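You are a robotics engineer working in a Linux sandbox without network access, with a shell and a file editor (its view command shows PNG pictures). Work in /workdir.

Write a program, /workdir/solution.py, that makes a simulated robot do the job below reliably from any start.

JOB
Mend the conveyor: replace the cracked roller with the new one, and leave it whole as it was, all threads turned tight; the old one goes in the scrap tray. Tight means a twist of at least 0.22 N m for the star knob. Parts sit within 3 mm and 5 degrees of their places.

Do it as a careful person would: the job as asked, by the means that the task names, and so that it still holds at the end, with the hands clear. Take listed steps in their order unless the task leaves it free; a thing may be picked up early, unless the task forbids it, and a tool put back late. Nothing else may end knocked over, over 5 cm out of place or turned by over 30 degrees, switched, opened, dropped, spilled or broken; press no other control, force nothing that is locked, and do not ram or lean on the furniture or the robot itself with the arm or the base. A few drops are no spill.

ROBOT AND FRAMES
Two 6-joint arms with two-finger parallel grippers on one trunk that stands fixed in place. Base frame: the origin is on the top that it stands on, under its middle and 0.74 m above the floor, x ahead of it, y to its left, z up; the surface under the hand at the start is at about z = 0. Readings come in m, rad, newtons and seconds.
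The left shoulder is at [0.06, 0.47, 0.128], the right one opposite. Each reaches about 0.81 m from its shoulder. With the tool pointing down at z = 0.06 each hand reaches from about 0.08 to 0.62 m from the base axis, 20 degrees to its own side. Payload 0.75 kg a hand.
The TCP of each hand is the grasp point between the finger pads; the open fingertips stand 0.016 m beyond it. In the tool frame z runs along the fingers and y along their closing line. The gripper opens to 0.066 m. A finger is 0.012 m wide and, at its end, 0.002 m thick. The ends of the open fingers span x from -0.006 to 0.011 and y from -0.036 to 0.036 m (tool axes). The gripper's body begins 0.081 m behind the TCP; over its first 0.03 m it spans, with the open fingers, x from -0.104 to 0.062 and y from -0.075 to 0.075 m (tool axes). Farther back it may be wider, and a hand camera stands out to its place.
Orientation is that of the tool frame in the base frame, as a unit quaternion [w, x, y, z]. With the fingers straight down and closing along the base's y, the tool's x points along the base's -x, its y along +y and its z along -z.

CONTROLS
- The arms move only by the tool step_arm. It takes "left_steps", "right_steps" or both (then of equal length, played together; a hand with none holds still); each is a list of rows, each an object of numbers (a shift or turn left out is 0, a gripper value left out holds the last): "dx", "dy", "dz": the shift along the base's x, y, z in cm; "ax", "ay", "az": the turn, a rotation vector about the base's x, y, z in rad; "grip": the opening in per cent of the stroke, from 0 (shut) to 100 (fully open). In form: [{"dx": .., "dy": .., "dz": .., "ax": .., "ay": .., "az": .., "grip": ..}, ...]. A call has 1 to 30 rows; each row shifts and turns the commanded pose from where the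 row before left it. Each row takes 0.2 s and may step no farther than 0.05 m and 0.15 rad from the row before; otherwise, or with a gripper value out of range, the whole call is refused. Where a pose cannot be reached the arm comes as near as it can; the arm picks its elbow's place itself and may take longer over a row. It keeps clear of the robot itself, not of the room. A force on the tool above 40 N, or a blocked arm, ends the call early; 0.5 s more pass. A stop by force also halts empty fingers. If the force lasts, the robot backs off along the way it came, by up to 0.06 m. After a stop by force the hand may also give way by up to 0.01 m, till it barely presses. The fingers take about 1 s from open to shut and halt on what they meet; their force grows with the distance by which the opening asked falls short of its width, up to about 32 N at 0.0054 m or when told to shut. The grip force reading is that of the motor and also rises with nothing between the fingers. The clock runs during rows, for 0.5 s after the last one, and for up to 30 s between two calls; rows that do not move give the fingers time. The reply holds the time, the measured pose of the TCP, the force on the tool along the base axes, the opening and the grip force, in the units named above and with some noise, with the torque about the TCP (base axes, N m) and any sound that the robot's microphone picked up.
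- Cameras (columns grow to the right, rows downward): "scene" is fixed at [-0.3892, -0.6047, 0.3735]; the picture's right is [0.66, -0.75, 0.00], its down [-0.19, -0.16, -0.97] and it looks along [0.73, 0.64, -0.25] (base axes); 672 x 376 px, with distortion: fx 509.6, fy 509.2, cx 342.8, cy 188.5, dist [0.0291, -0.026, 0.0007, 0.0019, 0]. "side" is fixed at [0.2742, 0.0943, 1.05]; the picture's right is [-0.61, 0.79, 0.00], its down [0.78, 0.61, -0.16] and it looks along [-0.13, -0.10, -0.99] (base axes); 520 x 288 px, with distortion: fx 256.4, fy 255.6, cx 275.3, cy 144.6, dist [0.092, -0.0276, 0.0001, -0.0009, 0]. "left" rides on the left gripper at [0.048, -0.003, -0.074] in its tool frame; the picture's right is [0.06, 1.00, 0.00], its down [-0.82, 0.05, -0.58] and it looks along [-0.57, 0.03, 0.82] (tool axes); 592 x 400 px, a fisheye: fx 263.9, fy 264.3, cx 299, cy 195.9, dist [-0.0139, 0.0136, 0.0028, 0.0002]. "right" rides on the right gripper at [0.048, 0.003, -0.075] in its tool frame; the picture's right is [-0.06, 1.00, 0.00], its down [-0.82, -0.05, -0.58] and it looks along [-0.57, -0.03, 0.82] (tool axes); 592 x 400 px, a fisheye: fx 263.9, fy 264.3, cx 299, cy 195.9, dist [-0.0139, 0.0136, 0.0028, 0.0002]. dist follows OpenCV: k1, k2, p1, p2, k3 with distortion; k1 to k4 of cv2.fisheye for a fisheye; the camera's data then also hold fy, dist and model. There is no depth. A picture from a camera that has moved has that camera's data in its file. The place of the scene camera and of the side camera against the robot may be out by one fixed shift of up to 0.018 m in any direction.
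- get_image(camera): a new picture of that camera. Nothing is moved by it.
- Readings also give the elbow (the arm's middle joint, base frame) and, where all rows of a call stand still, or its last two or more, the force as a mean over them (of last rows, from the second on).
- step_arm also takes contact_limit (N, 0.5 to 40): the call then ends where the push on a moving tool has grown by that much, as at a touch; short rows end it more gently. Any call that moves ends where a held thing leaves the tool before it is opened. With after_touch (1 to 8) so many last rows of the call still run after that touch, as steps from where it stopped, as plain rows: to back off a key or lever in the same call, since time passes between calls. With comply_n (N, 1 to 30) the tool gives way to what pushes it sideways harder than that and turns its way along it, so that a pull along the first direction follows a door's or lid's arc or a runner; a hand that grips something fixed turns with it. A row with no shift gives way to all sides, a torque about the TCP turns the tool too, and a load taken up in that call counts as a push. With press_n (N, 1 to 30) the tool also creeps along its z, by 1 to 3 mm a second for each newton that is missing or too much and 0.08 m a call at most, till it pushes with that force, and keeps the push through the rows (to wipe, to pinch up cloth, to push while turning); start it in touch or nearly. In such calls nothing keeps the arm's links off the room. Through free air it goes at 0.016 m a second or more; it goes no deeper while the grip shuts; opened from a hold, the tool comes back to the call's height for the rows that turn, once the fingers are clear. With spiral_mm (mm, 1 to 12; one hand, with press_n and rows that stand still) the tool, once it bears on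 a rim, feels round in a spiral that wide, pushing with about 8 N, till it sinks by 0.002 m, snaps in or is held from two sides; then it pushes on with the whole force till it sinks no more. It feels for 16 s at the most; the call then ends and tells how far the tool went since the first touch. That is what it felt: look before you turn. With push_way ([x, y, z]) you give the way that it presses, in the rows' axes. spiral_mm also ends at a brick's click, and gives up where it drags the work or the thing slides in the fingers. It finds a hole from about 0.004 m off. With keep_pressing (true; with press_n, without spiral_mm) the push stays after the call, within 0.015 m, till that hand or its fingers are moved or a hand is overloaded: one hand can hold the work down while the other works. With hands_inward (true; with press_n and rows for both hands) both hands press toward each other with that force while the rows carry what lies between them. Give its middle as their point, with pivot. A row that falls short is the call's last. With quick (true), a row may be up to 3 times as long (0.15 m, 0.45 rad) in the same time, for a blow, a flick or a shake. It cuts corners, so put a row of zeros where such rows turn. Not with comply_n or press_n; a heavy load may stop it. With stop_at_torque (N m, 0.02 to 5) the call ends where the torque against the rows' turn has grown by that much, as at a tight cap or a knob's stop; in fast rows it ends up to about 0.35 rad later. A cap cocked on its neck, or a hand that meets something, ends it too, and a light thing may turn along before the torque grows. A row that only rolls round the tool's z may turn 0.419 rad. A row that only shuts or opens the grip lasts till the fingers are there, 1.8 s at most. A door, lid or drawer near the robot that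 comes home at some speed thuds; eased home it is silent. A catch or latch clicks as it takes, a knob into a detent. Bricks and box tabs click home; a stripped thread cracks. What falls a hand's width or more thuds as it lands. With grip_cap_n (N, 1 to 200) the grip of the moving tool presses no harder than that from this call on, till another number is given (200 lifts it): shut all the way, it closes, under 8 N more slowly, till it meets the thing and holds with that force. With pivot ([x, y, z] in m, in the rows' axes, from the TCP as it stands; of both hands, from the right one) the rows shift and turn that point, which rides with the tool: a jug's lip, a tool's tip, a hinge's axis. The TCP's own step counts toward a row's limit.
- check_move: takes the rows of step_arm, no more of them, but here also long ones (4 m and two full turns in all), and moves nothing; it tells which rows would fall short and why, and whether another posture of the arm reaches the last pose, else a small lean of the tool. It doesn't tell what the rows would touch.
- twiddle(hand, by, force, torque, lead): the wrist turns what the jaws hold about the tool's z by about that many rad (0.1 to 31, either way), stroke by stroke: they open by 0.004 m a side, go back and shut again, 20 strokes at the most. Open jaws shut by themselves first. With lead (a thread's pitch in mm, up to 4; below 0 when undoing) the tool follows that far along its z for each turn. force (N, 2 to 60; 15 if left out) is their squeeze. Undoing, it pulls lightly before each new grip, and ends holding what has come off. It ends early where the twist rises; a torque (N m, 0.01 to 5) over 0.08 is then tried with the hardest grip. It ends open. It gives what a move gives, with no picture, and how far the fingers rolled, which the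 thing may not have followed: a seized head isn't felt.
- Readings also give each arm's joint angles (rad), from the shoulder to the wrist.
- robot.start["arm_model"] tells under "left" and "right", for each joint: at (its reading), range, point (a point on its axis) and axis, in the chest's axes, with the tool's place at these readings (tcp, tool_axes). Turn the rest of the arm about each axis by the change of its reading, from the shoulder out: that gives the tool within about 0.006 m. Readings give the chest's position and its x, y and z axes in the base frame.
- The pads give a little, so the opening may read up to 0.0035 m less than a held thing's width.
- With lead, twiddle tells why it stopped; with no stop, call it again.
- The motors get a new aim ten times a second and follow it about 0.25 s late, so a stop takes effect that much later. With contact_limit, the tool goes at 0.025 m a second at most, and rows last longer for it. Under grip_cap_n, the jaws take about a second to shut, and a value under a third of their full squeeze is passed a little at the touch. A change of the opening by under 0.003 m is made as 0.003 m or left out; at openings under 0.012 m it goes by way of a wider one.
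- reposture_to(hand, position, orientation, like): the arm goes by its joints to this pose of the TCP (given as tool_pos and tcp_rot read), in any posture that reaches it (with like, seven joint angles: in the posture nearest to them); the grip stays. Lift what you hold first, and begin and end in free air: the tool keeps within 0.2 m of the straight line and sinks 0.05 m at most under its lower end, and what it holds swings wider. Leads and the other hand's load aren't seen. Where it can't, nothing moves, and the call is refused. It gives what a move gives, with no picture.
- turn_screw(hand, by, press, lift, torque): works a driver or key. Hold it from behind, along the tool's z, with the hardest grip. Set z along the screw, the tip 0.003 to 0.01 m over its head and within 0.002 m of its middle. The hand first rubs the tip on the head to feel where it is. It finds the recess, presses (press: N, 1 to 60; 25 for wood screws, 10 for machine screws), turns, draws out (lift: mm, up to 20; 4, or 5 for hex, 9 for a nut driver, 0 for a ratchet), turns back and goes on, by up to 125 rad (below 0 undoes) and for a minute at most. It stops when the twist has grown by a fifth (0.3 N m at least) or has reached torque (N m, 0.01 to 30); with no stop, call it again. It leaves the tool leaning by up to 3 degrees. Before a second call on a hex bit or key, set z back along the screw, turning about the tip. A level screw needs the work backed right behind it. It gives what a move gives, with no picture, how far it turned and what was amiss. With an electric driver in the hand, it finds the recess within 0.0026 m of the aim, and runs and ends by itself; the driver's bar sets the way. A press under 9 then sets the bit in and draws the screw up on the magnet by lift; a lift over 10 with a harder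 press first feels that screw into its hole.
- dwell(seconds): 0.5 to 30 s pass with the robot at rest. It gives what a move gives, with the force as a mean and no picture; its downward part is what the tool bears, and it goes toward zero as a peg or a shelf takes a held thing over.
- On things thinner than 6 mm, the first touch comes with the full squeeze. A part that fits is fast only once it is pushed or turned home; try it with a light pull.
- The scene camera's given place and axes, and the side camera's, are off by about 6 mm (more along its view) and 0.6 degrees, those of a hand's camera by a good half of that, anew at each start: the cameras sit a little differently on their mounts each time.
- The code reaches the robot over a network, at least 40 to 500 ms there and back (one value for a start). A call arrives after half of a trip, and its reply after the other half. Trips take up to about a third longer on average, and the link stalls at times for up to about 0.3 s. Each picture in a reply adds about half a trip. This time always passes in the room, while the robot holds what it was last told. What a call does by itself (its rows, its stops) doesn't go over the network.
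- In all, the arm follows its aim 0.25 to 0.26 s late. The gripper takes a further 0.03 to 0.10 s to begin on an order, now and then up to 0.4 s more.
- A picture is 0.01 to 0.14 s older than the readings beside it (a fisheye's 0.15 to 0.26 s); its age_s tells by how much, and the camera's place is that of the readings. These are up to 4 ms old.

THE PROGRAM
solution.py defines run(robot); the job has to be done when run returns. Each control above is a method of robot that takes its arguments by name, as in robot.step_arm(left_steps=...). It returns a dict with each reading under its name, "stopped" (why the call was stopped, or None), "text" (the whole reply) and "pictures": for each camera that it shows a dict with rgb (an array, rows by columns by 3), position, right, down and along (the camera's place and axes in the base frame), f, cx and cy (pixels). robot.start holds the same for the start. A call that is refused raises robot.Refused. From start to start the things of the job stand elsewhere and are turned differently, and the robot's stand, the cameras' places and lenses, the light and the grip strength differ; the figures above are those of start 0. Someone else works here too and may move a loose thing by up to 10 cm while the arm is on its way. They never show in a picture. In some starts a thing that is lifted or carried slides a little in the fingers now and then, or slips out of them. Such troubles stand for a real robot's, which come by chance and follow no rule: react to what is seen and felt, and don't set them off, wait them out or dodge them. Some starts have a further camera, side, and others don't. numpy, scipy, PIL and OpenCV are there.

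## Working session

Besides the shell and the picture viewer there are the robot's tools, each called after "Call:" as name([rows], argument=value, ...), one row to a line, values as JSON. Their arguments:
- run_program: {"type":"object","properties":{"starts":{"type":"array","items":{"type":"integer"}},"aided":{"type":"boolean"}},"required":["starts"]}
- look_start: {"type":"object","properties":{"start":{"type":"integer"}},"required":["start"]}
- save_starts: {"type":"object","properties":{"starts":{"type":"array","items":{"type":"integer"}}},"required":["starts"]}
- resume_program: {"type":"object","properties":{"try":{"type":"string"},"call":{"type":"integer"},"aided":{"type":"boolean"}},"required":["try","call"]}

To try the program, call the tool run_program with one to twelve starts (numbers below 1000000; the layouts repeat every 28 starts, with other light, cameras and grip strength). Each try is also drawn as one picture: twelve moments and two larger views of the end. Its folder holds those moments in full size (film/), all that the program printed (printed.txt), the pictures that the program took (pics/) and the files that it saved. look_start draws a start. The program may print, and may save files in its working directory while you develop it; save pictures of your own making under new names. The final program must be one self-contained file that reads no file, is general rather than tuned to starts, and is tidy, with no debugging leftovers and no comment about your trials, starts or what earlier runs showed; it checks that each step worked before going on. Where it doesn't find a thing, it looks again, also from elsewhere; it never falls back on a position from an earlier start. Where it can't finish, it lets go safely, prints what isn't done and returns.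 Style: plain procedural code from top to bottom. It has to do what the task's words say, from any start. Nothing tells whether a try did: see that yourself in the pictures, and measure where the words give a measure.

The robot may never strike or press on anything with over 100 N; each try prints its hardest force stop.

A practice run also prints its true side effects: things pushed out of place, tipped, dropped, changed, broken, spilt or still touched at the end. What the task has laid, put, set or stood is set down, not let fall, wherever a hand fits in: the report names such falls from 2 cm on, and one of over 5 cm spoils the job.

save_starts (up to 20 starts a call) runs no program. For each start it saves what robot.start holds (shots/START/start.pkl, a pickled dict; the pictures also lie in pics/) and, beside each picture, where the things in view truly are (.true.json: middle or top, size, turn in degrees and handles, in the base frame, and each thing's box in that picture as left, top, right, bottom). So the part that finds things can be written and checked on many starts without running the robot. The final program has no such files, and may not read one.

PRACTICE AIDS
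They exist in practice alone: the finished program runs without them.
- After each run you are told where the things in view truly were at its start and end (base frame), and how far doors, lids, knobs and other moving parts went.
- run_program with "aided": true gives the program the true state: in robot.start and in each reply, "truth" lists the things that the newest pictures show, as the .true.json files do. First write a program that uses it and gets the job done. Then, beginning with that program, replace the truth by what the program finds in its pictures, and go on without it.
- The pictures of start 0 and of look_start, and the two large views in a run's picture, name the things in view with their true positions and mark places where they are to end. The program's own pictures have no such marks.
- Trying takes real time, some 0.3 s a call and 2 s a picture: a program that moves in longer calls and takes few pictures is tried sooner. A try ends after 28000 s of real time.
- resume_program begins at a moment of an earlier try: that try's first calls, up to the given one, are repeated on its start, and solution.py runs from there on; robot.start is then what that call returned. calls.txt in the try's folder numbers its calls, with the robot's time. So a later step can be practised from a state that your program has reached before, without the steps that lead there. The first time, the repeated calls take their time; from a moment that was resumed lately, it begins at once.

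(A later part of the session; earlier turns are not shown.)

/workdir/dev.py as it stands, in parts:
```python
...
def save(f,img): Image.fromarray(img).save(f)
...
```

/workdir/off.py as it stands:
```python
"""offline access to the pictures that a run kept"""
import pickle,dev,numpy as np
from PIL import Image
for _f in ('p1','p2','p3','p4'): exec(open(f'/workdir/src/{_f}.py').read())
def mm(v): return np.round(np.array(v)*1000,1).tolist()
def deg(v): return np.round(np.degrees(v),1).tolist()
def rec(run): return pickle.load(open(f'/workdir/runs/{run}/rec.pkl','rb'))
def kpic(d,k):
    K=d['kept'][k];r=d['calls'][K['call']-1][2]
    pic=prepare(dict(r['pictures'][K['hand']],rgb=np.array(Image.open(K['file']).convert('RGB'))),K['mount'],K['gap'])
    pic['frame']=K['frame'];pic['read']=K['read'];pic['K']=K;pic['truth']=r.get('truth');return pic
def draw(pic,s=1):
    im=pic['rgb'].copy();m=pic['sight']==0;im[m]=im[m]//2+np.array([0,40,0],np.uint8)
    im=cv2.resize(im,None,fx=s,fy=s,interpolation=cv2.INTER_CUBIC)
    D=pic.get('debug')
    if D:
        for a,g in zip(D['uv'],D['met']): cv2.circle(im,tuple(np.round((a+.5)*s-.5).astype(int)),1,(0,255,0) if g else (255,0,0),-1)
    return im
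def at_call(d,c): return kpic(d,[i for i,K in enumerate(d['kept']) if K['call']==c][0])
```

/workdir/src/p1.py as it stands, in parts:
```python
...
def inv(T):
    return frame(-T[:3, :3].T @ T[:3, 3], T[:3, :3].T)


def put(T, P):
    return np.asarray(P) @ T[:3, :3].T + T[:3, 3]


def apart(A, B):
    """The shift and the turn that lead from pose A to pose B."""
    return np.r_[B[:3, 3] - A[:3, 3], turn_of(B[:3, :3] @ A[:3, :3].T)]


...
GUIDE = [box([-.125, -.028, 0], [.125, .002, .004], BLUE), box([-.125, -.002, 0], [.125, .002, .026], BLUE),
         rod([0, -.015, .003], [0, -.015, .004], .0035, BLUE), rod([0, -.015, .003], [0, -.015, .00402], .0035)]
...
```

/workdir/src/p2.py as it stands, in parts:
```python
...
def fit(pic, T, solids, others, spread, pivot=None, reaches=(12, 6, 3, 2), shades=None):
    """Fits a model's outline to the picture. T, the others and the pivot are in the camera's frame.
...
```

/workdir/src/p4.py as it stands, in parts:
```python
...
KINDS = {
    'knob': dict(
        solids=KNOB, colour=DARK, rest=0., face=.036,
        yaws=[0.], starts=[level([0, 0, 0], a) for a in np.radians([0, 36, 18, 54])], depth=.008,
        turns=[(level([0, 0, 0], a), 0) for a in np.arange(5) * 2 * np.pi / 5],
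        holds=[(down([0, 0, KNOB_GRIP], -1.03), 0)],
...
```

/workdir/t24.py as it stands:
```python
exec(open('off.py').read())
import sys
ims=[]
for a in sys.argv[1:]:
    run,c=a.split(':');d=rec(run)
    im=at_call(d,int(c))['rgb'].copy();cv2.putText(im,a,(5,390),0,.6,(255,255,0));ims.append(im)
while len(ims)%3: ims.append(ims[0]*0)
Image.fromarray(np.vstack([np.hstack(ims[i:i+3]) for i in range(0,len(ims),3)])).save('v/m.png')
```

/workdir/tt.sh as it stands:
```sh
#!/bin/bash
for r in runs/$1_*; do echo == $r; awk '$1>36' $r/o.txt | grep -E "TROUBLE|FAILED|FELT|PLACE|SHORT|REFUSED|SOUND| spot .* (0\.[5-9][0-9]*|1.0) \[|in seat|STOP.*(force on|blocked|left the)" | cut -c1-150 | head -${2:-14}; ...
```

Call:
run_program(starts=[156,150,152,144,146,154,157,159,160,162,163,167])

```text
start 156: the program ran to its end; ended at 839 s after 462 calls; force stops 0; side effects: none; picture: runs/032_start156/film.png
truly, at the start (base frame, m): yellow roller middle [0.18, 0.02, 0.046], turned -90.0 degrees; yellow roller middle [0.18, -0.04, 0.046], turned -90.0 degrees; new roller middle [0.21, -0.415, 0.016], turned -120.0 degrees; yellow roller middle [0.18, -0.16, 0.046], turned -90.0 degrees; side guide middle [0.25, -0.07, 0.063], turned -90.0 degrees; side guide middle [0.11, -0.07, 0.063], turned 90.0 degrees; star knob middle [0.252, -0.071, 0.075], turned -90.0 degrees; star knob middle [0.108, -0.071, 0.075], turned -90.0 degrees; cracked roller middle [0.18, -0.1, 0.046], turned -90.0 degrees; scrap top [0.168, 0.19, 0.004], turned -91.0 degrees; leaflet middle [0.452, -0.081, 0.133], turned -88.0 degrees; scrap tray middle [0.168, 0.19, 0.018], turned -91.0 degrees
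truly, at the end (base frame, m): yellow roller middle [0.18, 0.02, 0.046], turned -90.0 degrees; yellow roller middle [0.18, -0.04, 0.046], turned -90.0 degrees; new roller middle [0.181, -0.1, 0.046], turned -90.0 degrees; yellow roller middle [0.18, -0.16, 0.046], turned -90.0 degrees; side guide middle [0.25, -0.07, 0.063], turned -90.0 degrees; side guide middle [0.11, -0.069, 0.063], turned 90.0 degrees; star knob middle [0.253, -0.07, 0.075], turned -14.0 degrees; star knob middle [0.109, -0.07, 0.075], turned -12.0 degrees; cracked roller middle [0.171, 0.184, 0.02], turned -180.0 degrees; scrap top [0.168, 0.19, 0.004], turned -91.0 degrees; scrap tray middle [0.168, 0.19, 0.018], turned -91.0 degrees; leaflet middle [0.452, -0.081, 0.133], turned -88.0 degrees
The conveyor is mended.
real 1150 cpu 44 pics 44

start 150: the program ran to its end; ended at 855 s after 486 calls; force stops 0; side effects: none; picture: runs/032_start150/film.png
truly, at the start (base frame, m): yellow roller middle [0.28, 0.02, 0.046], turned -90.0 degrees; yellow roller middle [0.28, -0.04, 0.046], turned -90.0 degrees; new roller middle [0.43, -0.138, 0.016], turned -180.0 degrees; yellow roller middle [0.28, -0.16, 0.046], turned -90.0 degrees; side guide middle [0.35, -0.07, 0.063], turned -90.0 degrees; side guide middle [0.21, -0.07, 0.063], turned 90.0 degrees; star knob middle [0.352, -0.071, 0.075], turned -90.0 degrees; star knob middle [0.208, -0.071, 0.075], turned -90.0 degrees; cracked roller middle [0.28, -0.1, 0.046], turned -90.0 degrees; scrap top [0.343, 0.256, 0.004], turned -99.0 degrees; scrap tray middle [0.343, 0.256, 0.018], turned -99.0 degrees; leaflet middle [0.59, -0.107, 0.133], turned -87.0 degrees
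truly, at the end (base frame, m): yellow roller middle [0.28, 0.02, 0.046], turned -90.0 degrees; yellow roller middle [0.28, -0.04, 0.046], turned -90.0 degrees; new roller middle [0.28, -0.1, 0.045], turned -90.0 degrees; yellow roller middle [0.28, -0.16, 0.046], turned -90.0 degrees; side guide middle [0.35, -0.07, 0.063], turned -90.0 degrees; side guide middle [0.21, -0.07, 0.063], turned 90.0 degrees; star knob middle [0.353, -0.07, 0.075], turned -11.0 degrees; star knob middle [0.209, -0.07, 0.075], turned -12.0 degrees; cracked roller middle [0.346, 0.255, 0.02], turned 171.0 degrees; scrap top [0.343, 0.256, 0.004], turned -99.0 degrees; scrap tray middle [0.343, 0.256, 0.018], turned -99.0 degrees; leaflet middle [0.59, -0.107, 0.133], turned -87.0 degrees
The conveyor is mended.
real 1172 cpu 44 pics 44

start 152: the program ran to its end; ended at 892 s after 470 calls; force stops 0; side effects: none; picture: runs/032_start152/film.png
truly, at the start (base frame, m): yellow roller middle [0.33, -0.03, 0.046], turned -90.0 degrees; yellow roller middle [0.33, -0.09, 0.046], turned -90.0 degrees; new roller middle [0.483, -0.194, 0.016], turned -3.0 degrees; yellow roller middle [0.33, -0.21, 0.046], turned -90.0 degrees; side guide middle [0.4, -0.12, 0.063], turned -90.0 degrees; side guide middle [0.26, -0.12, 0.063], turned 90.0 degrees; star knob middle [0.402, -0.121, 0.075], turned -90.0 degrees; star knob middle [0.258, -0.121, 0.075], turned -90.0 degrees; cracked roller middle [0.33, -0.15, 0.046], turned -90.0 degrees; scrap top [0.303, 0.165, 0.004], turned -80.0 degrees; scrap tray middle [0.303, 0.165, 0.018], turned -80.0 degrees; leaflet middle [0.632, -0.198, 0.133], turned -91.0 degrees
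truly, at the end (base frame, m): yellow roller middle [0.33, -0.03, 0.046], turned -90.0 degrees; yellow roller middle [0.33, -0.09, 0.045], turned -90.0 degrees; new roller middle [0.33, -0.15, 0.045], turned -90.0 degrees; yellow roller middle [0.33, -0.21, 0.046], turned -90.0 degrees; side guide middle [0.4, -0.119, 0.063], turned -90.0 degrees; side guide middle [0.26, -0.12, 0.063], turned 90.0 degrees; star knob middle [0.403, -0.12, 0.075], turned -16.0 degrees; star knob middle [0.259, -0.12, 0.075], turned -12.0 degrees; cracked roller middle [0.305, 0.16, 0.02], turned -170.0 degrees; scrap top [0.303, 0.165, 0.004], turned -80.0 degrees; scrap tray middle [0.303, 0.165, 0.018], turned -80.0 degrees; leaflet middle [0.632, -0.198, 0.133], turned -91.0 degrees
The conveyor is mended.
real 1222 cpu 48 pics 46

start 144: the program ran to its end; ended at 1007 s after 406 calls; force stops 0; side effects: none; picture: runs/032_start144/film.png
truly, at the start (base frame, m): yellow roller middle [0.18, 0.07, 0.046], turned -90.0 degrees; yellow roller middle [0.18, 0.01, 0.046], turned -90.0 degrees; new roller middle [0.055, -0.194, 0.016], turned 137.0 degrees; yellow roller middle [0.18, -0.11, 0.046], turned -90.0 degrees; side guide middle [0.25, -0.02, 0.063], turned -90.0 degrees; side guide middle [0.11, -0.02, 0.063], turned 90.0 degrees; star knob middle [0.252, -0.021, 0.075], turned -90.0 degrees; star knob middle [0.108, -0.021, 0.075], turned -90.0 degrees; cracked roller middle [0.18, -0.05, 0.046], turned -90.0 degrees; scrap top [0.246, 0.254, 0.004], turned -97.0 degrees; leaflet middle [0.467, -0.084, 0.133], turned -93.0 degrees; scrap tray middle [0.246, 0.254, 0.018], turned -97.0 degrees
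truly, at the end (base frame, m): yellow roller middle [0.18, 0.07, 0.046], turned -90.0 degrees; yellow roller middle [0.18, 0.01, 0.046], turned -90.0 degrees; new roller middle [0.18, -0.05, 0.045], turned 90.0 degrees; yellow roller middle [0.18, -0.11, 0.045], turned -90.0 degrees; side guide middle [0.252, -0.214, 0.048], turned -92.0 degrees; side guide middle [-0.063, -0.197, 0.013], turned 90.0 degrees; star knob middle [-0.142, -0.236, 0.021], turned -7.0 degrees; star knob middle [-0.138, -0.179, 0.021], turned -25.0 degrees; cracked roller middle [0.251, 0.25, 0.02], turned 172.0 degrees; scrap top [0.246, 0.253, 0.004], turned -97.0 degrees; scrap tray middle [0.246, 0.253, 0.018], turned -97.0 degrees; leaflet middle [0.467, -0.084, 0.133], turned -93.0 degrees
Given up: the far guide is not seen clearly. Not done: put in far guide, put in near guide, put on far knob, put on near knob
real 1365 cpu 230 pics 72

start 146: the program ran to its end; ended at 1034 s after 574 calls; force stops 0; side effects: none; picture: runs/032_start146/film.png
truly, at the start (base frame, m): yellow roller middle [0.18, 0.12, 0.046], turned -90.0 degrees; yellow roller middle [0.18, 0.06, 0.046], turned -90.0 degrees; new roller middle [0.242, -0.268, 0.016], turned 58.0 degrees; yellow roller middle [0.18, -0.06, 0.046], turned -90.0 degrees; side guide middle [0.25, 0.03, 0.063], turned -90.0 degrees; side guide middle [0.11, 0.03, 0.063], turned 90.0 degrees; star knob middle [0.252, 0.029, 0.075], turned -90.0 degrees; star knob middle [0.108, 0.029, 0.075], turned -90.0 degrees; cracked roller middle [0.18, 0.0, 0.046], turned -90.0 degrees; scrap top [0.235, 0.351, 0.004], turned -121.0 degrees; leaflet middle [0.43, -0.06, 0.133], turned -93.0 degrees; scrap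 tray middle [0.235, 0.351, 0.018], turned -121.0 degrees
truly, at the end (base frame, m): yellow roller middle [0.179, 0.12, 0.045], turned -90.0 degrees; yellow roller middle [0.18, 0.06, 0.046], turned -90.0 degrees; new roller middle [0.181, 0.0, 0.045], turned 90.0 degrees; yellow roller middle [0.18, -0.06, 0.046], turned -90.0 degrees; side guide middle [0.25, 0.031, 0.063], turned -90.0 degrees; side guide middle [0.11, 0.03, 0.063], turned 90.0 degrees; star knob middle [0.251, 0.03, 0.075], turned -160.0 degrees; star knob middle [0.109, 0.031, 0.075], turned 25.0 degrees; cracked roller middle [0.241, 0.349, 0.02], turned -30.0 degrees; scrap top [0.236, 0.351, 0.004], turned -121.0 degrees; scrap tray middle [0.236, 0.351, 0.018], turned -121.0 degrees; leaflet middle [0.43, -0.06, 0.133], turned -93.0 degrees
The conveyor is mended.
real 1502 cpu 57 pics 55

start 154: the program ran to its end; ended at 849 s after 457 calls; force stops 0; side effects: none; picture: runs/032_start154/film.png
truly, at the start (base frame, m): yellow roller middle [0.23, 0.12, 0.046], turned -90.0 degrees; yellow roller middle [0.23, 0.06, 0.046], turned -90.0 degrees; new roller middle [0.282, -0.156, 0.016], turned 78.0 degrees; yellow roller middle [0.23, -0.06, 0.046], turned -90.0 degrees; side guide middle [0.3, 0.03, 0.063], turned -90.0 degrees; side guide middle [0.16, 0.03, 0.063], turned 90.0 degrees; star knob middle [0.302, 0.029, 0.075], turned -90.0 degrees; star knob middle [0.158, 0.029, 0.075], turned -90.0 degrees; cracked roller middle [0.23, 0.0, 0.046], turned -90.0 degrees; scrap top [0.399, 0.3, 0.004], turned -60.0 degrees; leaflet middle [0.504, -0.056, 0.133], turned -93.0 degrees; scrap tray middle [0.399, 0.3, 0.018], turned -60.0 degrees
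truly, at the end (base frame, m): yellow roller middle [0.23, 0.12, 0.046], turned -90.0 degrees; yellow roller middle [0.23, 0.06, 0.046], turned -90.0 degrees; new roller middle [0.23, 0.0, 0.045], turned 90.0 degrees; yellow roller middle [0.23, -0.06, 0.046], turned -90.0 degrees; side guide middle [0.3, 0.03, 0.063], turned -90.0 degrees; side guide middle [0.16, 0.03, 0.063], turned 90.0 degrees; star knob middle [0.301, 0.031, 0.075], turned 130.0 degrees; star knob middle [0.157, 0.03, 0.075], turned 168.0 degrees; cracked roller middle [0.405, 0.298, 0.02], turned -151.0 degrees; scrap top [0.399, 0.3, 0.004], turned -60.0 degrees; scrap tray middle [0.399, 0.3, 0.018], turned -60.0 degrees; leaflet middle [0.504, -0.056, 0.133], turned -93.0 degrees
The conveyor is mended.
real 1214 cpu 47 pics 44

start 157: the program ran to its end; ended at 838 s after 469 calls; force stops 0; side effects: none; picture: runs/032_start157/film.png
truly, at the start (base frame, m): yellow roller middle [0.28, 0.12, 0.046], turned -90.0 degrees; yellow roller middle [0.28, 0.06, 0.046], turned -90.0 degrees; new roller middle [0.374, -0.306, 0.016], turned 46.0 degrees; yellow roller middle [0.28, -0.06, 0.046], turned -90.0 degrees; side guide middle [0.35, 0.03, 0.063], turned -90.0 degrees; side guide middle [0.21, 0.03, 0.063], turned 90.0 degrees; star knob middle [0.352, 0.029, 0.075], turned -90.0 degrees; star knob middle [0.208, 0.029, 0.075], turned -90.0 degrees; cracked roller middle [0.28, 0.0, 0.046], turned -90.0 degrees; scrap top [0.329, 0.35, 0.004], turned -80.0 degrees; leaflet middle [0.545, 0.044, 0.133], turned -91.0 degrees; scrap tray middle [0.329, 0.35, 0.018], turned -80.0 degrees
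truly, at the end (base frame, m): yellow roller middle [0.28, 0.12, 0.046], turned -90.0 degrees; yellow roller middle [0.28, 0.06, 0.046], turned -90.0 degrees; new roller middle [0.28, 0.0, 0.045], turned 90.0 degrees; yellow roller middle [0.28, -0.06, 0.046], turned -90.0 degrees; side guide middle [0.35, 0.03, 0.063], turned -90.0 degrees; side guide middle [0.21, 0.03, 0.063], turned 90.0 degrees; star knob middle [0.351, 0.031, 0.075], turned 130.0 degrees; star knob middle [0.209, 0.03, 0.075], turned -9.0 degrees; cracked roller middle [0.33, 0.344, 0.02], turned -171.0 degrees; scrap top [0.329, 0.35, 0.004], turned -80.0 degrees; scrap tray middle [0.329, 0.35, 0.018], turned -80.0 degrees; leaflet middle [0.545, 0.044, 0.133], turned -91.0 degrees
The conveyor is mended.
real 1172 cpu 44 pics 44

start 159: the program ran to its end; ended at 887 s after 469 calls; force stops 0; side effects: none; picture: runs/032_start159/film.png
truly, at the start (base frame, m): yellow roller middle [0.28, 0.12, 0.046], turned -90.0 degrees; yellow roller middle [0.28, 0.06, 0.046], turned -90.0 degrees; new roller middle [0.142, 0.013, 0.016], turned 6.0 degrees; yellow roller middle [0.28, -0.06, 0.046], turned -90.0 degrees; side guide middle [0.35, 0.03, 0.063], turned -90.0 degrees; side guide middle [0.21, 0.03, 0.063], turned 90.0 degrees; star knob middle [0.352, 0.029, 0.075], turned -90.0 degrees; star knob middle [0.208, 0.029, 0.075], turned -90.0 degrees; cracked roller middle [0.28, 0.0, 0.046], turned -90.0 degrees; scrap top [0.345, 0.356, 0.004], turned -62.0 degrees; leaflet middle [0.571, 0.052, 0.133], turned -84.0 degrees; scrap tray middle [0.345, 0.356, 0.018], turned -62.0 degrees
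truly, at the end (base frame, m): yellow roller middle [0.28, 0.12, 0.046], turned -90.0 degrees; yellow roller middle [0.28, 0.06, 0.046], turned -90.0 degrees; new roller middle [0.28, 0.0, 0.046], turned 90.0 degrees; yellow roller middle [0.28, -0.06, 0.046], turned -90.0 degrees; side guide middle [0.35, 0.03, 0.063], turned -90.0 degrees; side guide middle [0.21, 0.03, 0.063], turned 90.0 degrees; star knob middle [0.351, 0.029, 0.075], turned -156.0 degrees; star knob middle [0.209, 0.03, 0.075], turned -12.0 degrees; cracked roller middle [0.346, 0.361, 0.02], turned -153.0 degrees; scrap top [0.345, 0.356, 0.004], turned -62.0 degrees; scrap tray middle [0.345, 0.356, 0.018], turned -62.0 degrees; leaflet middle [0.571, 0.052, 0.133], turned -84.0 degrees
The conveyor is mended.
real 1208 cpu 42 pics 45

start 160: the program ran to its end; ended at 816 s after 476 calls; force stops 0; side effects: none; picture: runs/032_start160/film.png
truly, at the start (base frame, m): yellow roller middle [0.18, 0.12, 0.046], turned -90.0 degrees; yellow roller middle [0.18, 0.06, 0.046], turned -90.0 degrees; new roller middle [0.186, -0.28, 0.016], turned -65.0 degrees; yellow roller middle [0.18, -0.06, 0.046], turned -90.0 degrees; side guide middle [0.25, 0.03, 0.063], turned -90.0 degrees; side guide middle [0.11, 0.03, 0.063], turned 90.0 degrees; star knob middle [0.252, 0.029, 0.075], turned -90.0 degrees; star knob middle [0.108, 0.029, 0.075], turned -90.0 degrees; cracked roller middle [0.18, 0.0, 0.046], turned -90.0 degrees; scrap top [0.343, 0.298, 0.004], turned -62.0 degrees; leaflet middle [0.444, -0.074, 0.133], turned -75.0 degrees; scrap tray middle [0.343, 0.298, 0.018], turned -62.0 degrees
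truly, at the end (base frame, m): yellow roller middle [0.18, 0.12, 0.046], turned -90.0 degrees; yellow roller middle [0.18, 0.06, 0.046], turned -90.0 degrees; new roller middle [0.18, 0.0, 0.045], turned 90.0 degrees; yellow roller middle [0.18, -0.06, 0.046], turned -90.0 degrees; side guide middle [0.25, 0.03, 0.063], turned -90.0 degrees; side guide middle [0.11, 0.03, 0.063], turned 90.0 degrees; star knob middle [0.251, 0.031, 0.075], turned 131.0 degrees; star knob middle [0.109, 0.031, 0.075], turned 24.0 degrees; cracked roller middle [0.347, 0.301, 0.02], turned 28.0 degrees; scrap top [0.343, 0.298, 0.004], turned -62.0 degrees; scrap tray middle [0.343, 0.298, 0.018], turned -62.0 degrees; leaflet middle [0.444, -0.074, 0.133], turned -75.0 degrees
The conveyor is mended.
real 1192 cpu 48 pics 46

start 162: the program ran to its end; ended at 911 s after 559 calls; force stops 0; side effects: none; picture: runs/032_start162/film.png
truly, at the start (base frame, m): yellow roller middle [0.23, 0.12, 0.046], turned -90.0 degrees; yellow roller middle [0.23, 0.06, 0.046], turned -90.0 degrees; new roller middle [0.255, -0.327, 0.016], turned 111.0 degrees; yellow roller middle [0.23, -0.06, 0.046], turned -90.0 degrees; side guide middle [0.3, 0.03, 0.063], turned -90.0 degrees; side guide middle [0.16, 0.03, 0.063], turned 90.0 degrees; star knob middle [0.302, 0.029, 0.075], turned -90.0 degrees; star knob middle [0.158, 0.029, 0.075], turned -90.0 degrees; cracked roller middle [0.23, 0.0, 0.046], turned -90.0 degrees; scrap top [0.259, 0.354, 0.004], turned -65.0 degrees; leaflet middle [0.476, -0.06, 0.133], turned -93.0 degrees; scrap tray middle [0.259, 0.354, 0.018], turned -65.0 degrees
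truly, at the end (base frame, m): yellow roller middle [0.229, 0.12, 0.045], turned -90.0 degrees; yellow roller middle [0.23, 0.06, 0.046], turned -90.0 degrees; new roller middle [0.23, 0.0, 0.045], turned 90.0 degrees; yellow roller middle [0.23, -0.06, 0.046], turned -90.0 degrees; side guide middle [0.3, 0.031, 0.063], turned -90.0 degrees; side guide middle [0.16, 0.03, 0.063], turned 90.0 degrees; star knob middle [0.301, 0.031, 0.075], turned 129.0 degrees; star knob middle [0.157, 0.03, 0.075], turned 165.0 degrees; cracked roller middle [0.262, 0.355, 0.02], turned -155.0 degrees; scrap top [0.259, 0.354, 0.004], turned -65.0 degrees; scrap tray middle [0.259, 0.354, 0.018], turned -65.0 degrees; leaflet middle [0.476, -0.06, 0.133], turned -93.0 degrees
The conveyor is mended.
real 1358 cpu 52 pics 53

start 163: the program ran to its end; ended at 859 s after 482 calls; force stops 0; side effects: none; picture: runs/032_start163/film.png
truly, at the start (base frame, m): yellow roller middle [0.18, 0.07, 0.046], turned -90.0 degrees; yellow roller middle [0.18, 0.01, 0.046], turned -90.0 degrees; new roller middle [0.004, -0.199, 0.016], turned 69.0 degrees; yellow roller middle [0.18, -0.11, 0.046], turned -90.0 degrees; side guide middle [0.25, -0.02, 0.063], turned -90.0 degrees; side guide middle [0.11, -0.02, 0.063], turned 90.0 degrees; star knob middle [0.252, -0.021, 0.075], turned -90.0 degrees; star knob middle [0.108, -0.021, 0.075], turned -90.0 degrees; cracked roller middle [0.18, -0.05, 0.046], turned -90.0 degrees; scrap top [0.137, 0.241, 0.004], turned -59.0 degrees; leaflet middle [0.45, -0.063, 0.133], turned -90.0 degrees; scrap tray middle [0.137, 0.241, 0.018], turned -59.0 degrees
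truly, at the end (base frame, m): yellow roller middle [0.18, 0.07, 0.046], turned -90.0 degrees; yellow roller middle [0.18, 0.01, 0.046], turned -90.0 degrees; new roller middle [0.18, -0.05, 0.045], turned 90.0 degrees; yellow roller middle [0.18, -0.11, 0.046], turned -90.0 degrees; side guide middle [0.25, -0.02, 0.063], turned -90.0 degrees; side guide middle [0.11, -0.02, 0.063], turned 90.0 degrees; star knob middle [0.253, -0.02, 0.075], turned -13.0 degrees; star knob middle [0.109, -0.02, 0.075], turned -13.0 degrees; cracked roller middle [0.139, 0.233, 0.02], turned -148.0 degrees; scrap top [0.137, 0.241, 0.004], turned -59.0 degrees; scrap tray middle [0.137, 0.241, 0.018], turned -59.0 degrees; leaflet middle [0.45, -0.063, 0.133], turned -90.0 degrees
The conveyor is mended.
real 1199 cpu 52 pics 44

start 167: the program ran to its end; ended at 886 s after 534 calls; force stops 0; side effects: none; picture: runs/032_start167/film.png
truly, at the start (base frame, m): yellow roller middle [0.23, -0.03, 0.046], turned -90.0 degrees; yellow roller middle [0.23, -0.09, 0.046], turned -90.0 degrees; new roller middle [0.078, -0.142, 0.016], turned -6.0 degrees; yellow roller middle [0.23, -0.21, 0.046], turned -90.0 degrees; side guide middle [0.3, -0.12, 0.063], turned -90.0 degrees; side guide middle [0.16, -0.12, 0.063], turned 90.0 degrees; star knob middle [0.302, -0.121, 0.075], turned -90.0 degrees; star knob middle [0.158, -0.121, 0.075], turned -90.0 degrees; cracked roller middle [0.23, -0.15, 0.046], turned -90.0 degrees; scrap top [0.417, 0.15, 0.004], turned -102.0 degrees; leaflet middle [0.471, -0.184, 0.133], turned -94.0 degrees; scrap tray middle [0.417, 0.15, 0.018], turned -102.0 degrees
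truly, at the end (base frame, m): yellow roller middle [0.23, -0.03, 0.046], turned -90.0 degrees; yellow roller middle [0.23, -0.09, 0.045], turned -90.0 degrees; new roller middle [0.231, -0.15, 0.046], turned -90.0 degrees; yellow roller middle [0.23, -0.21, 0.046], turned -90.0 degrees; side guide middle [0.3, -0.12, 0.063], turned -90.0 degrees; side guide middle [0.16, -0.12, 0.063], turned 90.0 degrees; star knob middle [0.303, -0.12, 0.075], turned -10.0 degrees; star knob middle [0.159, -0.12, 0.075], turned -14.0 degrees; cracked roller middle [0.418, 0.147, 0.02], turned 169.0 degrees; scrap top [0.417, 0.15, 0.004], turned -102.0 degrees; leaflet middle [0.471, -0.184, 0.133], turned -94.0 degrees; scrap tray middle [0.417, 0.15, 0.018], turned -102.0 degrees
The conveyor is mended.
real 1308 cpu 69 pics 64
```

```bash
cd /workdir && ./tt.sh 032 8; grep -n -B8 -A8 -m1 "TROUBLE" runs/032_start144/o.txt | cut -c1-170
```

```text
== runs/032_start144
167 331.6 STOP stopped in row 8 (right hand): the held thing left the tool; the commanded pose is now the measured one [0.7 1.3 0.8] -0.02
168 332.5 TROUBLE the far guide has left the fingers
174 341.9 spot far guide guide 0.6 0.73 [220.8, -142.9, 13.4] 88.4
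262 501.8 TROUBLE the far guide is not seen clearly
270 526.2 spot far guide guide 0.56 0.63 [247.7, -149.0, 18.4] 85.5
282 570.7 TROUBLE the far guide is not seen clearly
290 594.8 spot far guide guide 0.56 0.64 [247.1, -150.0, 20.1] 85.4
302 641.0 spot far guide guide 0.55 0.64 [247.2, -150.0, 19.0] 85.3
== runs/032_start146
282 502.2 home FELT far guide 12.2 [-0.7, -3.5, 12.3]
296 536.4 home FELT far guide 12.5 [-1.6, -2.5, 12.6]
310 568.3 home FELT far guide 13.2 [-1.4, -1.0, 13.3]
325 601.9 home FELT far guide 13.4 [-3.2, 1.1, 13.4]
326 603.8 TROUBLE the far guide does not go into its seat
356 642.7 SOUND ['heard: thud']
356 644.8 STOP stopped in row 5 (left hand): the held thing left the tool; the commanded pose is now the measured one [-0.3 -1.1 -1.8] -0.0
357 645.7 TROUBLE the far guide has left the fingers
== runs/032_start150
== runs/032_start152
183 380.9 TROUBLE the fingers do not get round the cracked roller
== runs/032_start154
== runs/032_start156
== runs/032_start157
== runs/032_start159
396 735.8 spot near knob knob 0.52 1.0 [351.1, 203.5, 2.8] -15.6
== runs/032_start160
219 388.4 spot new roller roller 0.82 0.89 [266.8, -268.4, 15.5] 5.1
== runs/032_start162
281 445.8 home FELT far guide 11.0 [9.6, 3.0, 11.1]
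297 478.7 home FELT far guide 10.7 [-0.6, -0.0, 10.7]
309 507.9 home FELT far guide 11.7 [-3.2, -0.2, 11.8]
324 539.2 home FELT far guide 11.8 [-3.3, -0.9, 11.8]
325 541.0 TROUBLE the far guide does not go into its seat
== runs/032_start163
== runs/032_start167
204 364.5 spot scrap tray tray 0.23 0.87 [415.3, 143.2, 6.1] 79.7
219 388.4 spot scrap tray tray 0.24 0.96 [415.5, 143.4, 6.2] 79.6
234 412.1 spot scrap tray tray 0.23 0.88 [415.3, 143.6, 6.6] 79.6
249 436.0 spot scrap tray tray 0.23 0.83 [415.4, 143.1, 6.4] 79.5
249 436.0 TROUBLE the cracked roller is not in the scrap tray
358 582.5 home FELT far guide 0.6 [0.5, -4.7, 0.5]
115-158 316.6 choose 0 of 2 cost 0.064 room -0.2 stretch 519.9 lean [0.0, 0.0]
116-160 319.5   settle [0.7, 0.5, 0.9] [0.1, -0.2, -0.0] 2
117-162 323.3   settle [0.2, 0.3, 0.5] [0.1, 0.0, -0.2] 1
118-162 323.3   settle [0.2, 0.3, 0.5] [0.1, 0.0, -0.2] 0
119-163 324.6 grasped far guide 3.2 32.9
120-164 326.3 choose 0 of 1 cost 0.007 room 41.5 stretch 275.3 lean [0.0, -0.1]
121-165 327.3 travel right cost 0.3 [[233.8, -11.3, 120.0], [256.0, -320.3, 120.0]]
122-167 331.6 STOP stopped in row 8 (right hand): the held thing left the tool; the commanded pose is now the measured one [0.7 1.3 0.8] -0.02
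123:168 332.5 TROUBLE the far guide has left the fingers
124-168 332.5 ===== take_off far guide
125-171 337.3 choose 4 of 9 cost 0.006 room 103.9 stretch 413.2 lean [0.0, 0.0]
126-172 338.3 travel right cost 0.0 [[245.1, -188.5, 183.0], [246.9, -199.7, 170.0]]
127-174 341.9 spot far guide guide 0.6 0.73 [220.8, -142.9, 13.4] 88.4
128-174 341.9 ===== scrap cracked roller
129-175 347.0 travel right cost 0.0 [[247.0, -199.5, 173.6], [340.0, -380.0, 270.0]]
130-177 350.7 choose 0 of 378 cost 0.004 room 14.5 stretch 548.1 lean [0.0, 0.0]
131-178 352.5 travel left cost 0.0 [[341.0, 378.5, 263.4], [177.8, -51.9, 99.0]]
```

```bash
cd /workdir && awk '$1>=255 && $1<=300' runs/032_start146/o.txt | grep -vE "  settle|choose" | cut -c1-170; awk '$1>=255 && $1<=283' runs/032_start162/o.txt | grep -vE "  settle|choose|lower" | cut -c1-170
```

```text
256 451.1 look far guide 1.0 [-8.2, 0.1, 0.1] [0.5, 1.3, -0.1] False
258 454.1 travel left cost 0.0 [[-37.4, 186.7, 113.2], [-44.2, 186.8, 90.0]]
261 456.3 look far guide 0.88 [2.1, -0.5, 0.1] [1.0, 0.9, -0.3] False
264 461.1 grasped far guide 3.1 32.9
266 463.9 travel left cost 0.6 [[-43.2, 184.5, 150.0], [239.6, 13.7, 150.0]]
270 471.0 locate left 130 0.92 [7.8, 0.4, 0.8] [2.0, 0.6, 3.2] at [62.9, -12.0, 117.6] roll 0.4
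270 471.0 held far guide 211 0.99 [-0.6, 0.1, 0.8] [-0.0, -0.3, 0.0] is [11.7, 0.1, 29.9]
272 472.6 locate left 134 0.96 [7.6, -0.3, 1.2] [2.1, 0.5, 3.3] at [56.0, -13.4, 105.1] roll 0.4
272 472.6 held far guide 191 0.87 [-14.3, 0.1, 2.3] [-0.0, 3.1, 0.0] is [-2.6, 0.2, 32.2]
276 479.6   lower 16.3 [0.6, -0.3, 17.5] [-1.1  1.4 -1. ]
277 480.7   lower 12.3 [0.5, -0.8, 14.6] [ 0.  -0.6  0. ]
278 481.8   lower 8.3 [0.6, -0.7, 12.1] [-0.6  0.3  7.9]
278 481.8 home far guide 12.1 [0.6, -0.9, 12.1]
279 498.7 STOP  [ 5.1 -5.9  6.9] -0.04
281 500.9   lower 8.1 [-1.5, -1.3, 12.3] [-2.5  4.8 -1.2]
282 502.2   lower 4.1 [-0.4, -2.7, 12.2] [-0.9 -1.2 10.8]
282 502.2 home FELT far guide 12.2 [-0.7, -3.5, 12.3]
285 505.2 locate left 133 0.93 [5.8, -0.3, 1.6] [2.2, 0.1, 3.2] at [53.4, 4.6, 107.8] roll 0.4
285 505.2 held far guide 183 0.84 [1.2, -0.0, -0.6] [-0.0, 0.6, -0.0] is [-1.5, 0.1, 31.6]
290 513.5   lower 16.5 [0.4, -0.6, 17.6] [ 0.3 -0.2  1. ]
291 514.7   lower 12.5 [0.3, -0.3, 13.4] [ 0.7 -0.2 -0.4]
292 515.8   lower 8.5 [0.5, -1.1, 12.9] [ 0.   0.8 11.7]
292 515.8 home far guide 12.9 [0.6, -1.3, 12.9]
293 532.7 STOP  [ 3.7 -5.4  6.8] -0.07
295 535.1   lower 9.0 [0.4, -0.9, 13.1] [-2.   2.6  5.3]
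296 536.4   lower 5.0 [0.6, -2.1, 12.5] [ 0.  -0.4 13.8]
296 536.4 home FELT far guide 12.5 [-1.6, -2.5, 12.6]
299 539.4 locate left 124 0.99 [6.1, -0.4, 1.8] [2.5, 0.1, 3.2] at [57.1, 3.3, 106.6] roll 0.4
299 539.4 held far guide 203 0.94 [1.3, 0.0, -0.4] [-0.0, 0.6, 0.0] is [-0.2, 0.2, 31.2]
256 404.6 travel left cost 0.0 [[2.5, 185.4, 113.5], [7.5, 182.7, 90.0]]
259 406.6 look far guide 1.0 [-1.1, 2.5, -0.2] [-0.9, -1.9, -0.3] False
262 411.1 grasped far guide 3.4 32.7
264 413.4 travel left cost 0.2 [[5.8, 184.3, 105.0], [292.4, 18.6, 119.7]]
267 418.4 locate left 133 0.86 [0.9, -3.4, 1.2] [-2.4, 0.7, 0.8] at [56.5, -9.8, 117.7] roll 0.5
267 418.4 held far guide 147 0.91 [-17.1, 0.5, 1.5] [-0.1, 1.9, -0.2] is [-4.7, 0.5, 30.2]
271 422.3 locate left 138 0.98 [1.4, -4.2, 1.7] [-1.9, 0.6, 0.8] at [56.9, 5.8, 103.3] roll 0.5
271 422.3 held far guide 148 0.91 [0.4, 0.1, 0.2] [-0.0, -0.2, 0.1] is [-4.4, 0.6, 30.4]
277 429.3 home far guide 11.2 [0.1, -1.0, 11.3]
278 442.7 STOP  [1.  0.7 7.8] -0.02
281 445.8 home FELT far guide 11.0 [9.6, 3.0, 11.1]
```

```bash
cd /workdir && cat > t27.py <<'EOF'
exec(open('off.py').read())
import sys
ims=[]
for a in sys.argv[1:]:
    run,c=a.split(':');d=rec(run);pic=at_call(d,int(c));K=pic['K']
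    g=KINDS['guide'];best=[]
    for H,_ in g['holds']:
        T=inv(K['mount'])@inv(H);middle=put(inv(K['mount']),[.003,0,.01])
        for S in [S for S in g['starts'] if S[0,0]>0][:3]:
            for reaches in ((8,4,2,2),(24,12,6,3,2)):
                F,n,sh=fit(pic,T@S,GUIDE,[],np.array(g['shifts'])*(reaches[0]/8)**.5,middle,reaches)
                if sh>.5:
                    print(a,mm(S[0,3]),reaches[0],n,round(sh,2),mm((K['mount']@F)[:3,3]),deg(apart(inv(H),K['mount']@F)[3:]))
                    best.append(draw(pic))
    ims+=best[:3]
while len(ims)%3: ims.append(ims[0]*0)
Image.fromarray(np.vstack([np.hstack(ims[i:i+3]) for i in range(0,len(ims),3)])).save('v/m.png')
EOF
python3 t27.py 032_start146:272 032_start162:267
```

```text
032_start146:272 0.0 8 190 0.89 [11.6, 0.1, 29.9] [-0.0, -0.2, 0.0]
032_start146:272 0.0 24 185 0.87 [11.6, 0.2, 30.0] [-0.1, -0.2, 0.0]
032_start146:272 -20.0 8 182 0.79 [-8.0, 0.1, 30.1] [-0.0, 0.0, 0.0]
032_start146:272 -20.0 24 190 0.86 [-2.3, 0.2, 32.0] [-0.0, 2.9, 0.0]
032_start146:272 20.0 8 129 0.75 [32.0, 0.2, 30.2] [-0.0, -0.1, 0.1]
032_start146:272 20.0 24 136 0.75 [32.0, 0.2, 30.2] [-0.1, -0.0, 0.1]
032_start162:267 0.0 8 145 0.87 [12.8, 0.2, 27.7] [-0.0, -1.6, -0.2]
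032_start162:267 0.0 24 150 0.94 [12.4, 0.6, 28.8] [-0.1, -2.0, 0.0]
032_start162:267 -20.0 8 136 0.76 [-8.0, 0.3, 27.6] [-0.0, -0.5, -0.3]
032_start162:267 -20.0 24 145 0.88 [-5.0, 0.5, 30.2] [-0.1, 2.1, -0.2]
032_start162:267 20.0 8 101 0.72 [31.8, 0.1, 28.2] [-0.0, -0.7, -0.2]
032_start162:267 20.0 24 111 0.82 [31.2, 0.5, 29.3] [-0.1, -1.4, -0.0]
```

View /workdir/v/m.png

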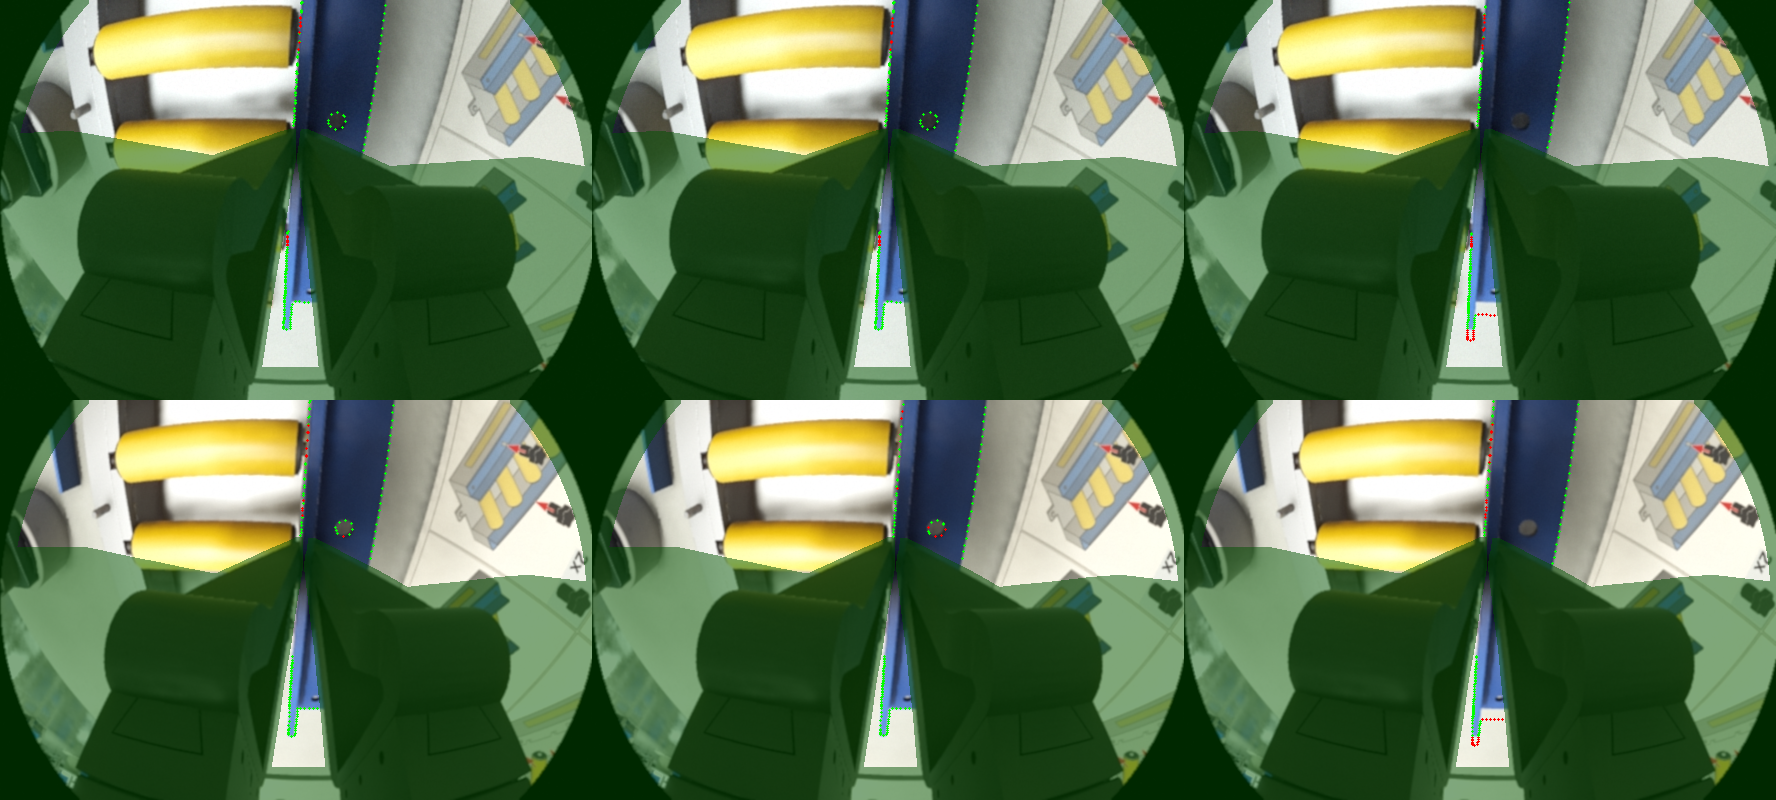

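```bash
cd /workdir && python3 - <<'EOF'
exec(open('/workdir/off.py').read())
for r in ('032_start144','032_start167'):
    d=rec(r);print([K['call'] for K in d['kept']])
EOF
awk '$1>=195 && $1<=222' runs/032_start167/o.txt | grep -vE "  settle|lower" | cut -c1-170
```

```text
[5, 7, 9, 15, 17, 19, 22, 61, 73, 117, 131, 145, 158, 174, 181, 195, 199, 200, 209, 215, 220, 228, 231, 244, 247, 250, 253, 256, 259, 262, 267, 270, 273, 276, 279, 282, 287, 290, 293, 296, 299, 302, 307, 310, 313, 316, 319, 322, 327, 330, 333, 336, 339, 342, 347, 350, 353, 356, 359, 362, 367, 370, 373, 376, 379, 382, 387, 390, 393, 396, 399, 402]
[6, 8, 10, 16, 18, 20, 24, 63, 75, 118, 130, 141, 154, 163, 179, 190, 193, 198, 199, 204, 208, 213, 214, 219, 223, 228, 229, 234, 238, 243, 244, 249, 254, 265, 270, 279, 283, 284, 292, 300, 305, 316, 318, 330, 333, 338, 347, 349, 362, 365, 370, 378, 380, 393, 396, 400, 408, 410, 461, 464, 468, 476, 478, 532]
198 353.8 held cracked roller 64 0.84 [2.0, -0.0, -0.2] [-0.0, -1.1, -0.1] is [1.8, -0.0, 7.4]
199 353.8 look scrap tray 0.51 [-1.7, -0.1, 3.8] [2.4, -0.6, -1.4] False
199 353.8 spot scrap tray tray 0.3 0 [424.0, 160.0, 0.0] 170.0
199 353.8 spot scrap tray tray 0.2 0.16 [383.8, 167.3, -0.1] 170.9
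199 353.8 choose 1 of 9 cost 0.057 room 165.8 stretch 506.6 lean [0.0, 0.0]
200 355.9 travel left cost 1.4 [[415.8, 150.5, 225.0], [366.2, 148.0, 225.0]]
204 364.5 spot scrap tray tray 0.23 0.87 [415.3, 143.2, 6.1] 79.7
204 364.5 choose 1 of 2 cost 0.241 room 121.2 stretch 586.3 lean [0.0, 0.0]
205 366.0 travel left cost 0.0 [[363.5, 150.4, 173.4], [329.8, 20.0, 190.0]]
208 369.1 look scrap tray 0.77 [0.7, 5.2, -0.7] [0.5, 0.6, -0.2] False
208 369.1 choose 1 of 18 cost 0.19 room 5.1 stretch 478.7 lean [-2.0, -10.6]
209 370.7 travel left cost 1.4 [[328.4, 21.5, 225.0], [416.0, 148.1, 225.0]]
213 377.6 held cracked roller 64 0.84 [0.1, 0.0, 0.0] [0.0, 0.0, 0.0] is [1.9, -0.0, 7.5]
214 377.6 look scrap tray 0.51 [-2.0, -0.1, 4.1] [2.6, -0.5, -1.2] False
214 377.6 spot scrap tray tray 0.28 0 [420.0, 160.0, 0.0] 170.0
214 377.6 choose 1 of 9 cost 0.057 room 166.1 stretch 505.9 lean [0.0, 0.0]
215 379.8 travel left cost 1.4 [[417.6, 148.5, 225.0], [366.1, 148.5, 225.0]]
219 388.4 spot scrap tray tray 0.24 0.96 [415.5, 143.4, 6.2] 79.6
219 388.4 choose 1 of 2 cost 0.236 room 121.2 stretch 586.0 lean [0.0, 0.0]
220 389.7 travel left cost 0.0 [[364.9, 150.1, 178.8], [329.9, 20.2, 190.0]]
```

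```bash
cd /workdir && python3 t24.py 032_start144:174 032_start144:244 032_start144:247 032_start167:193 032_start167:199 032_start167:204
```

```text
(no output)
```

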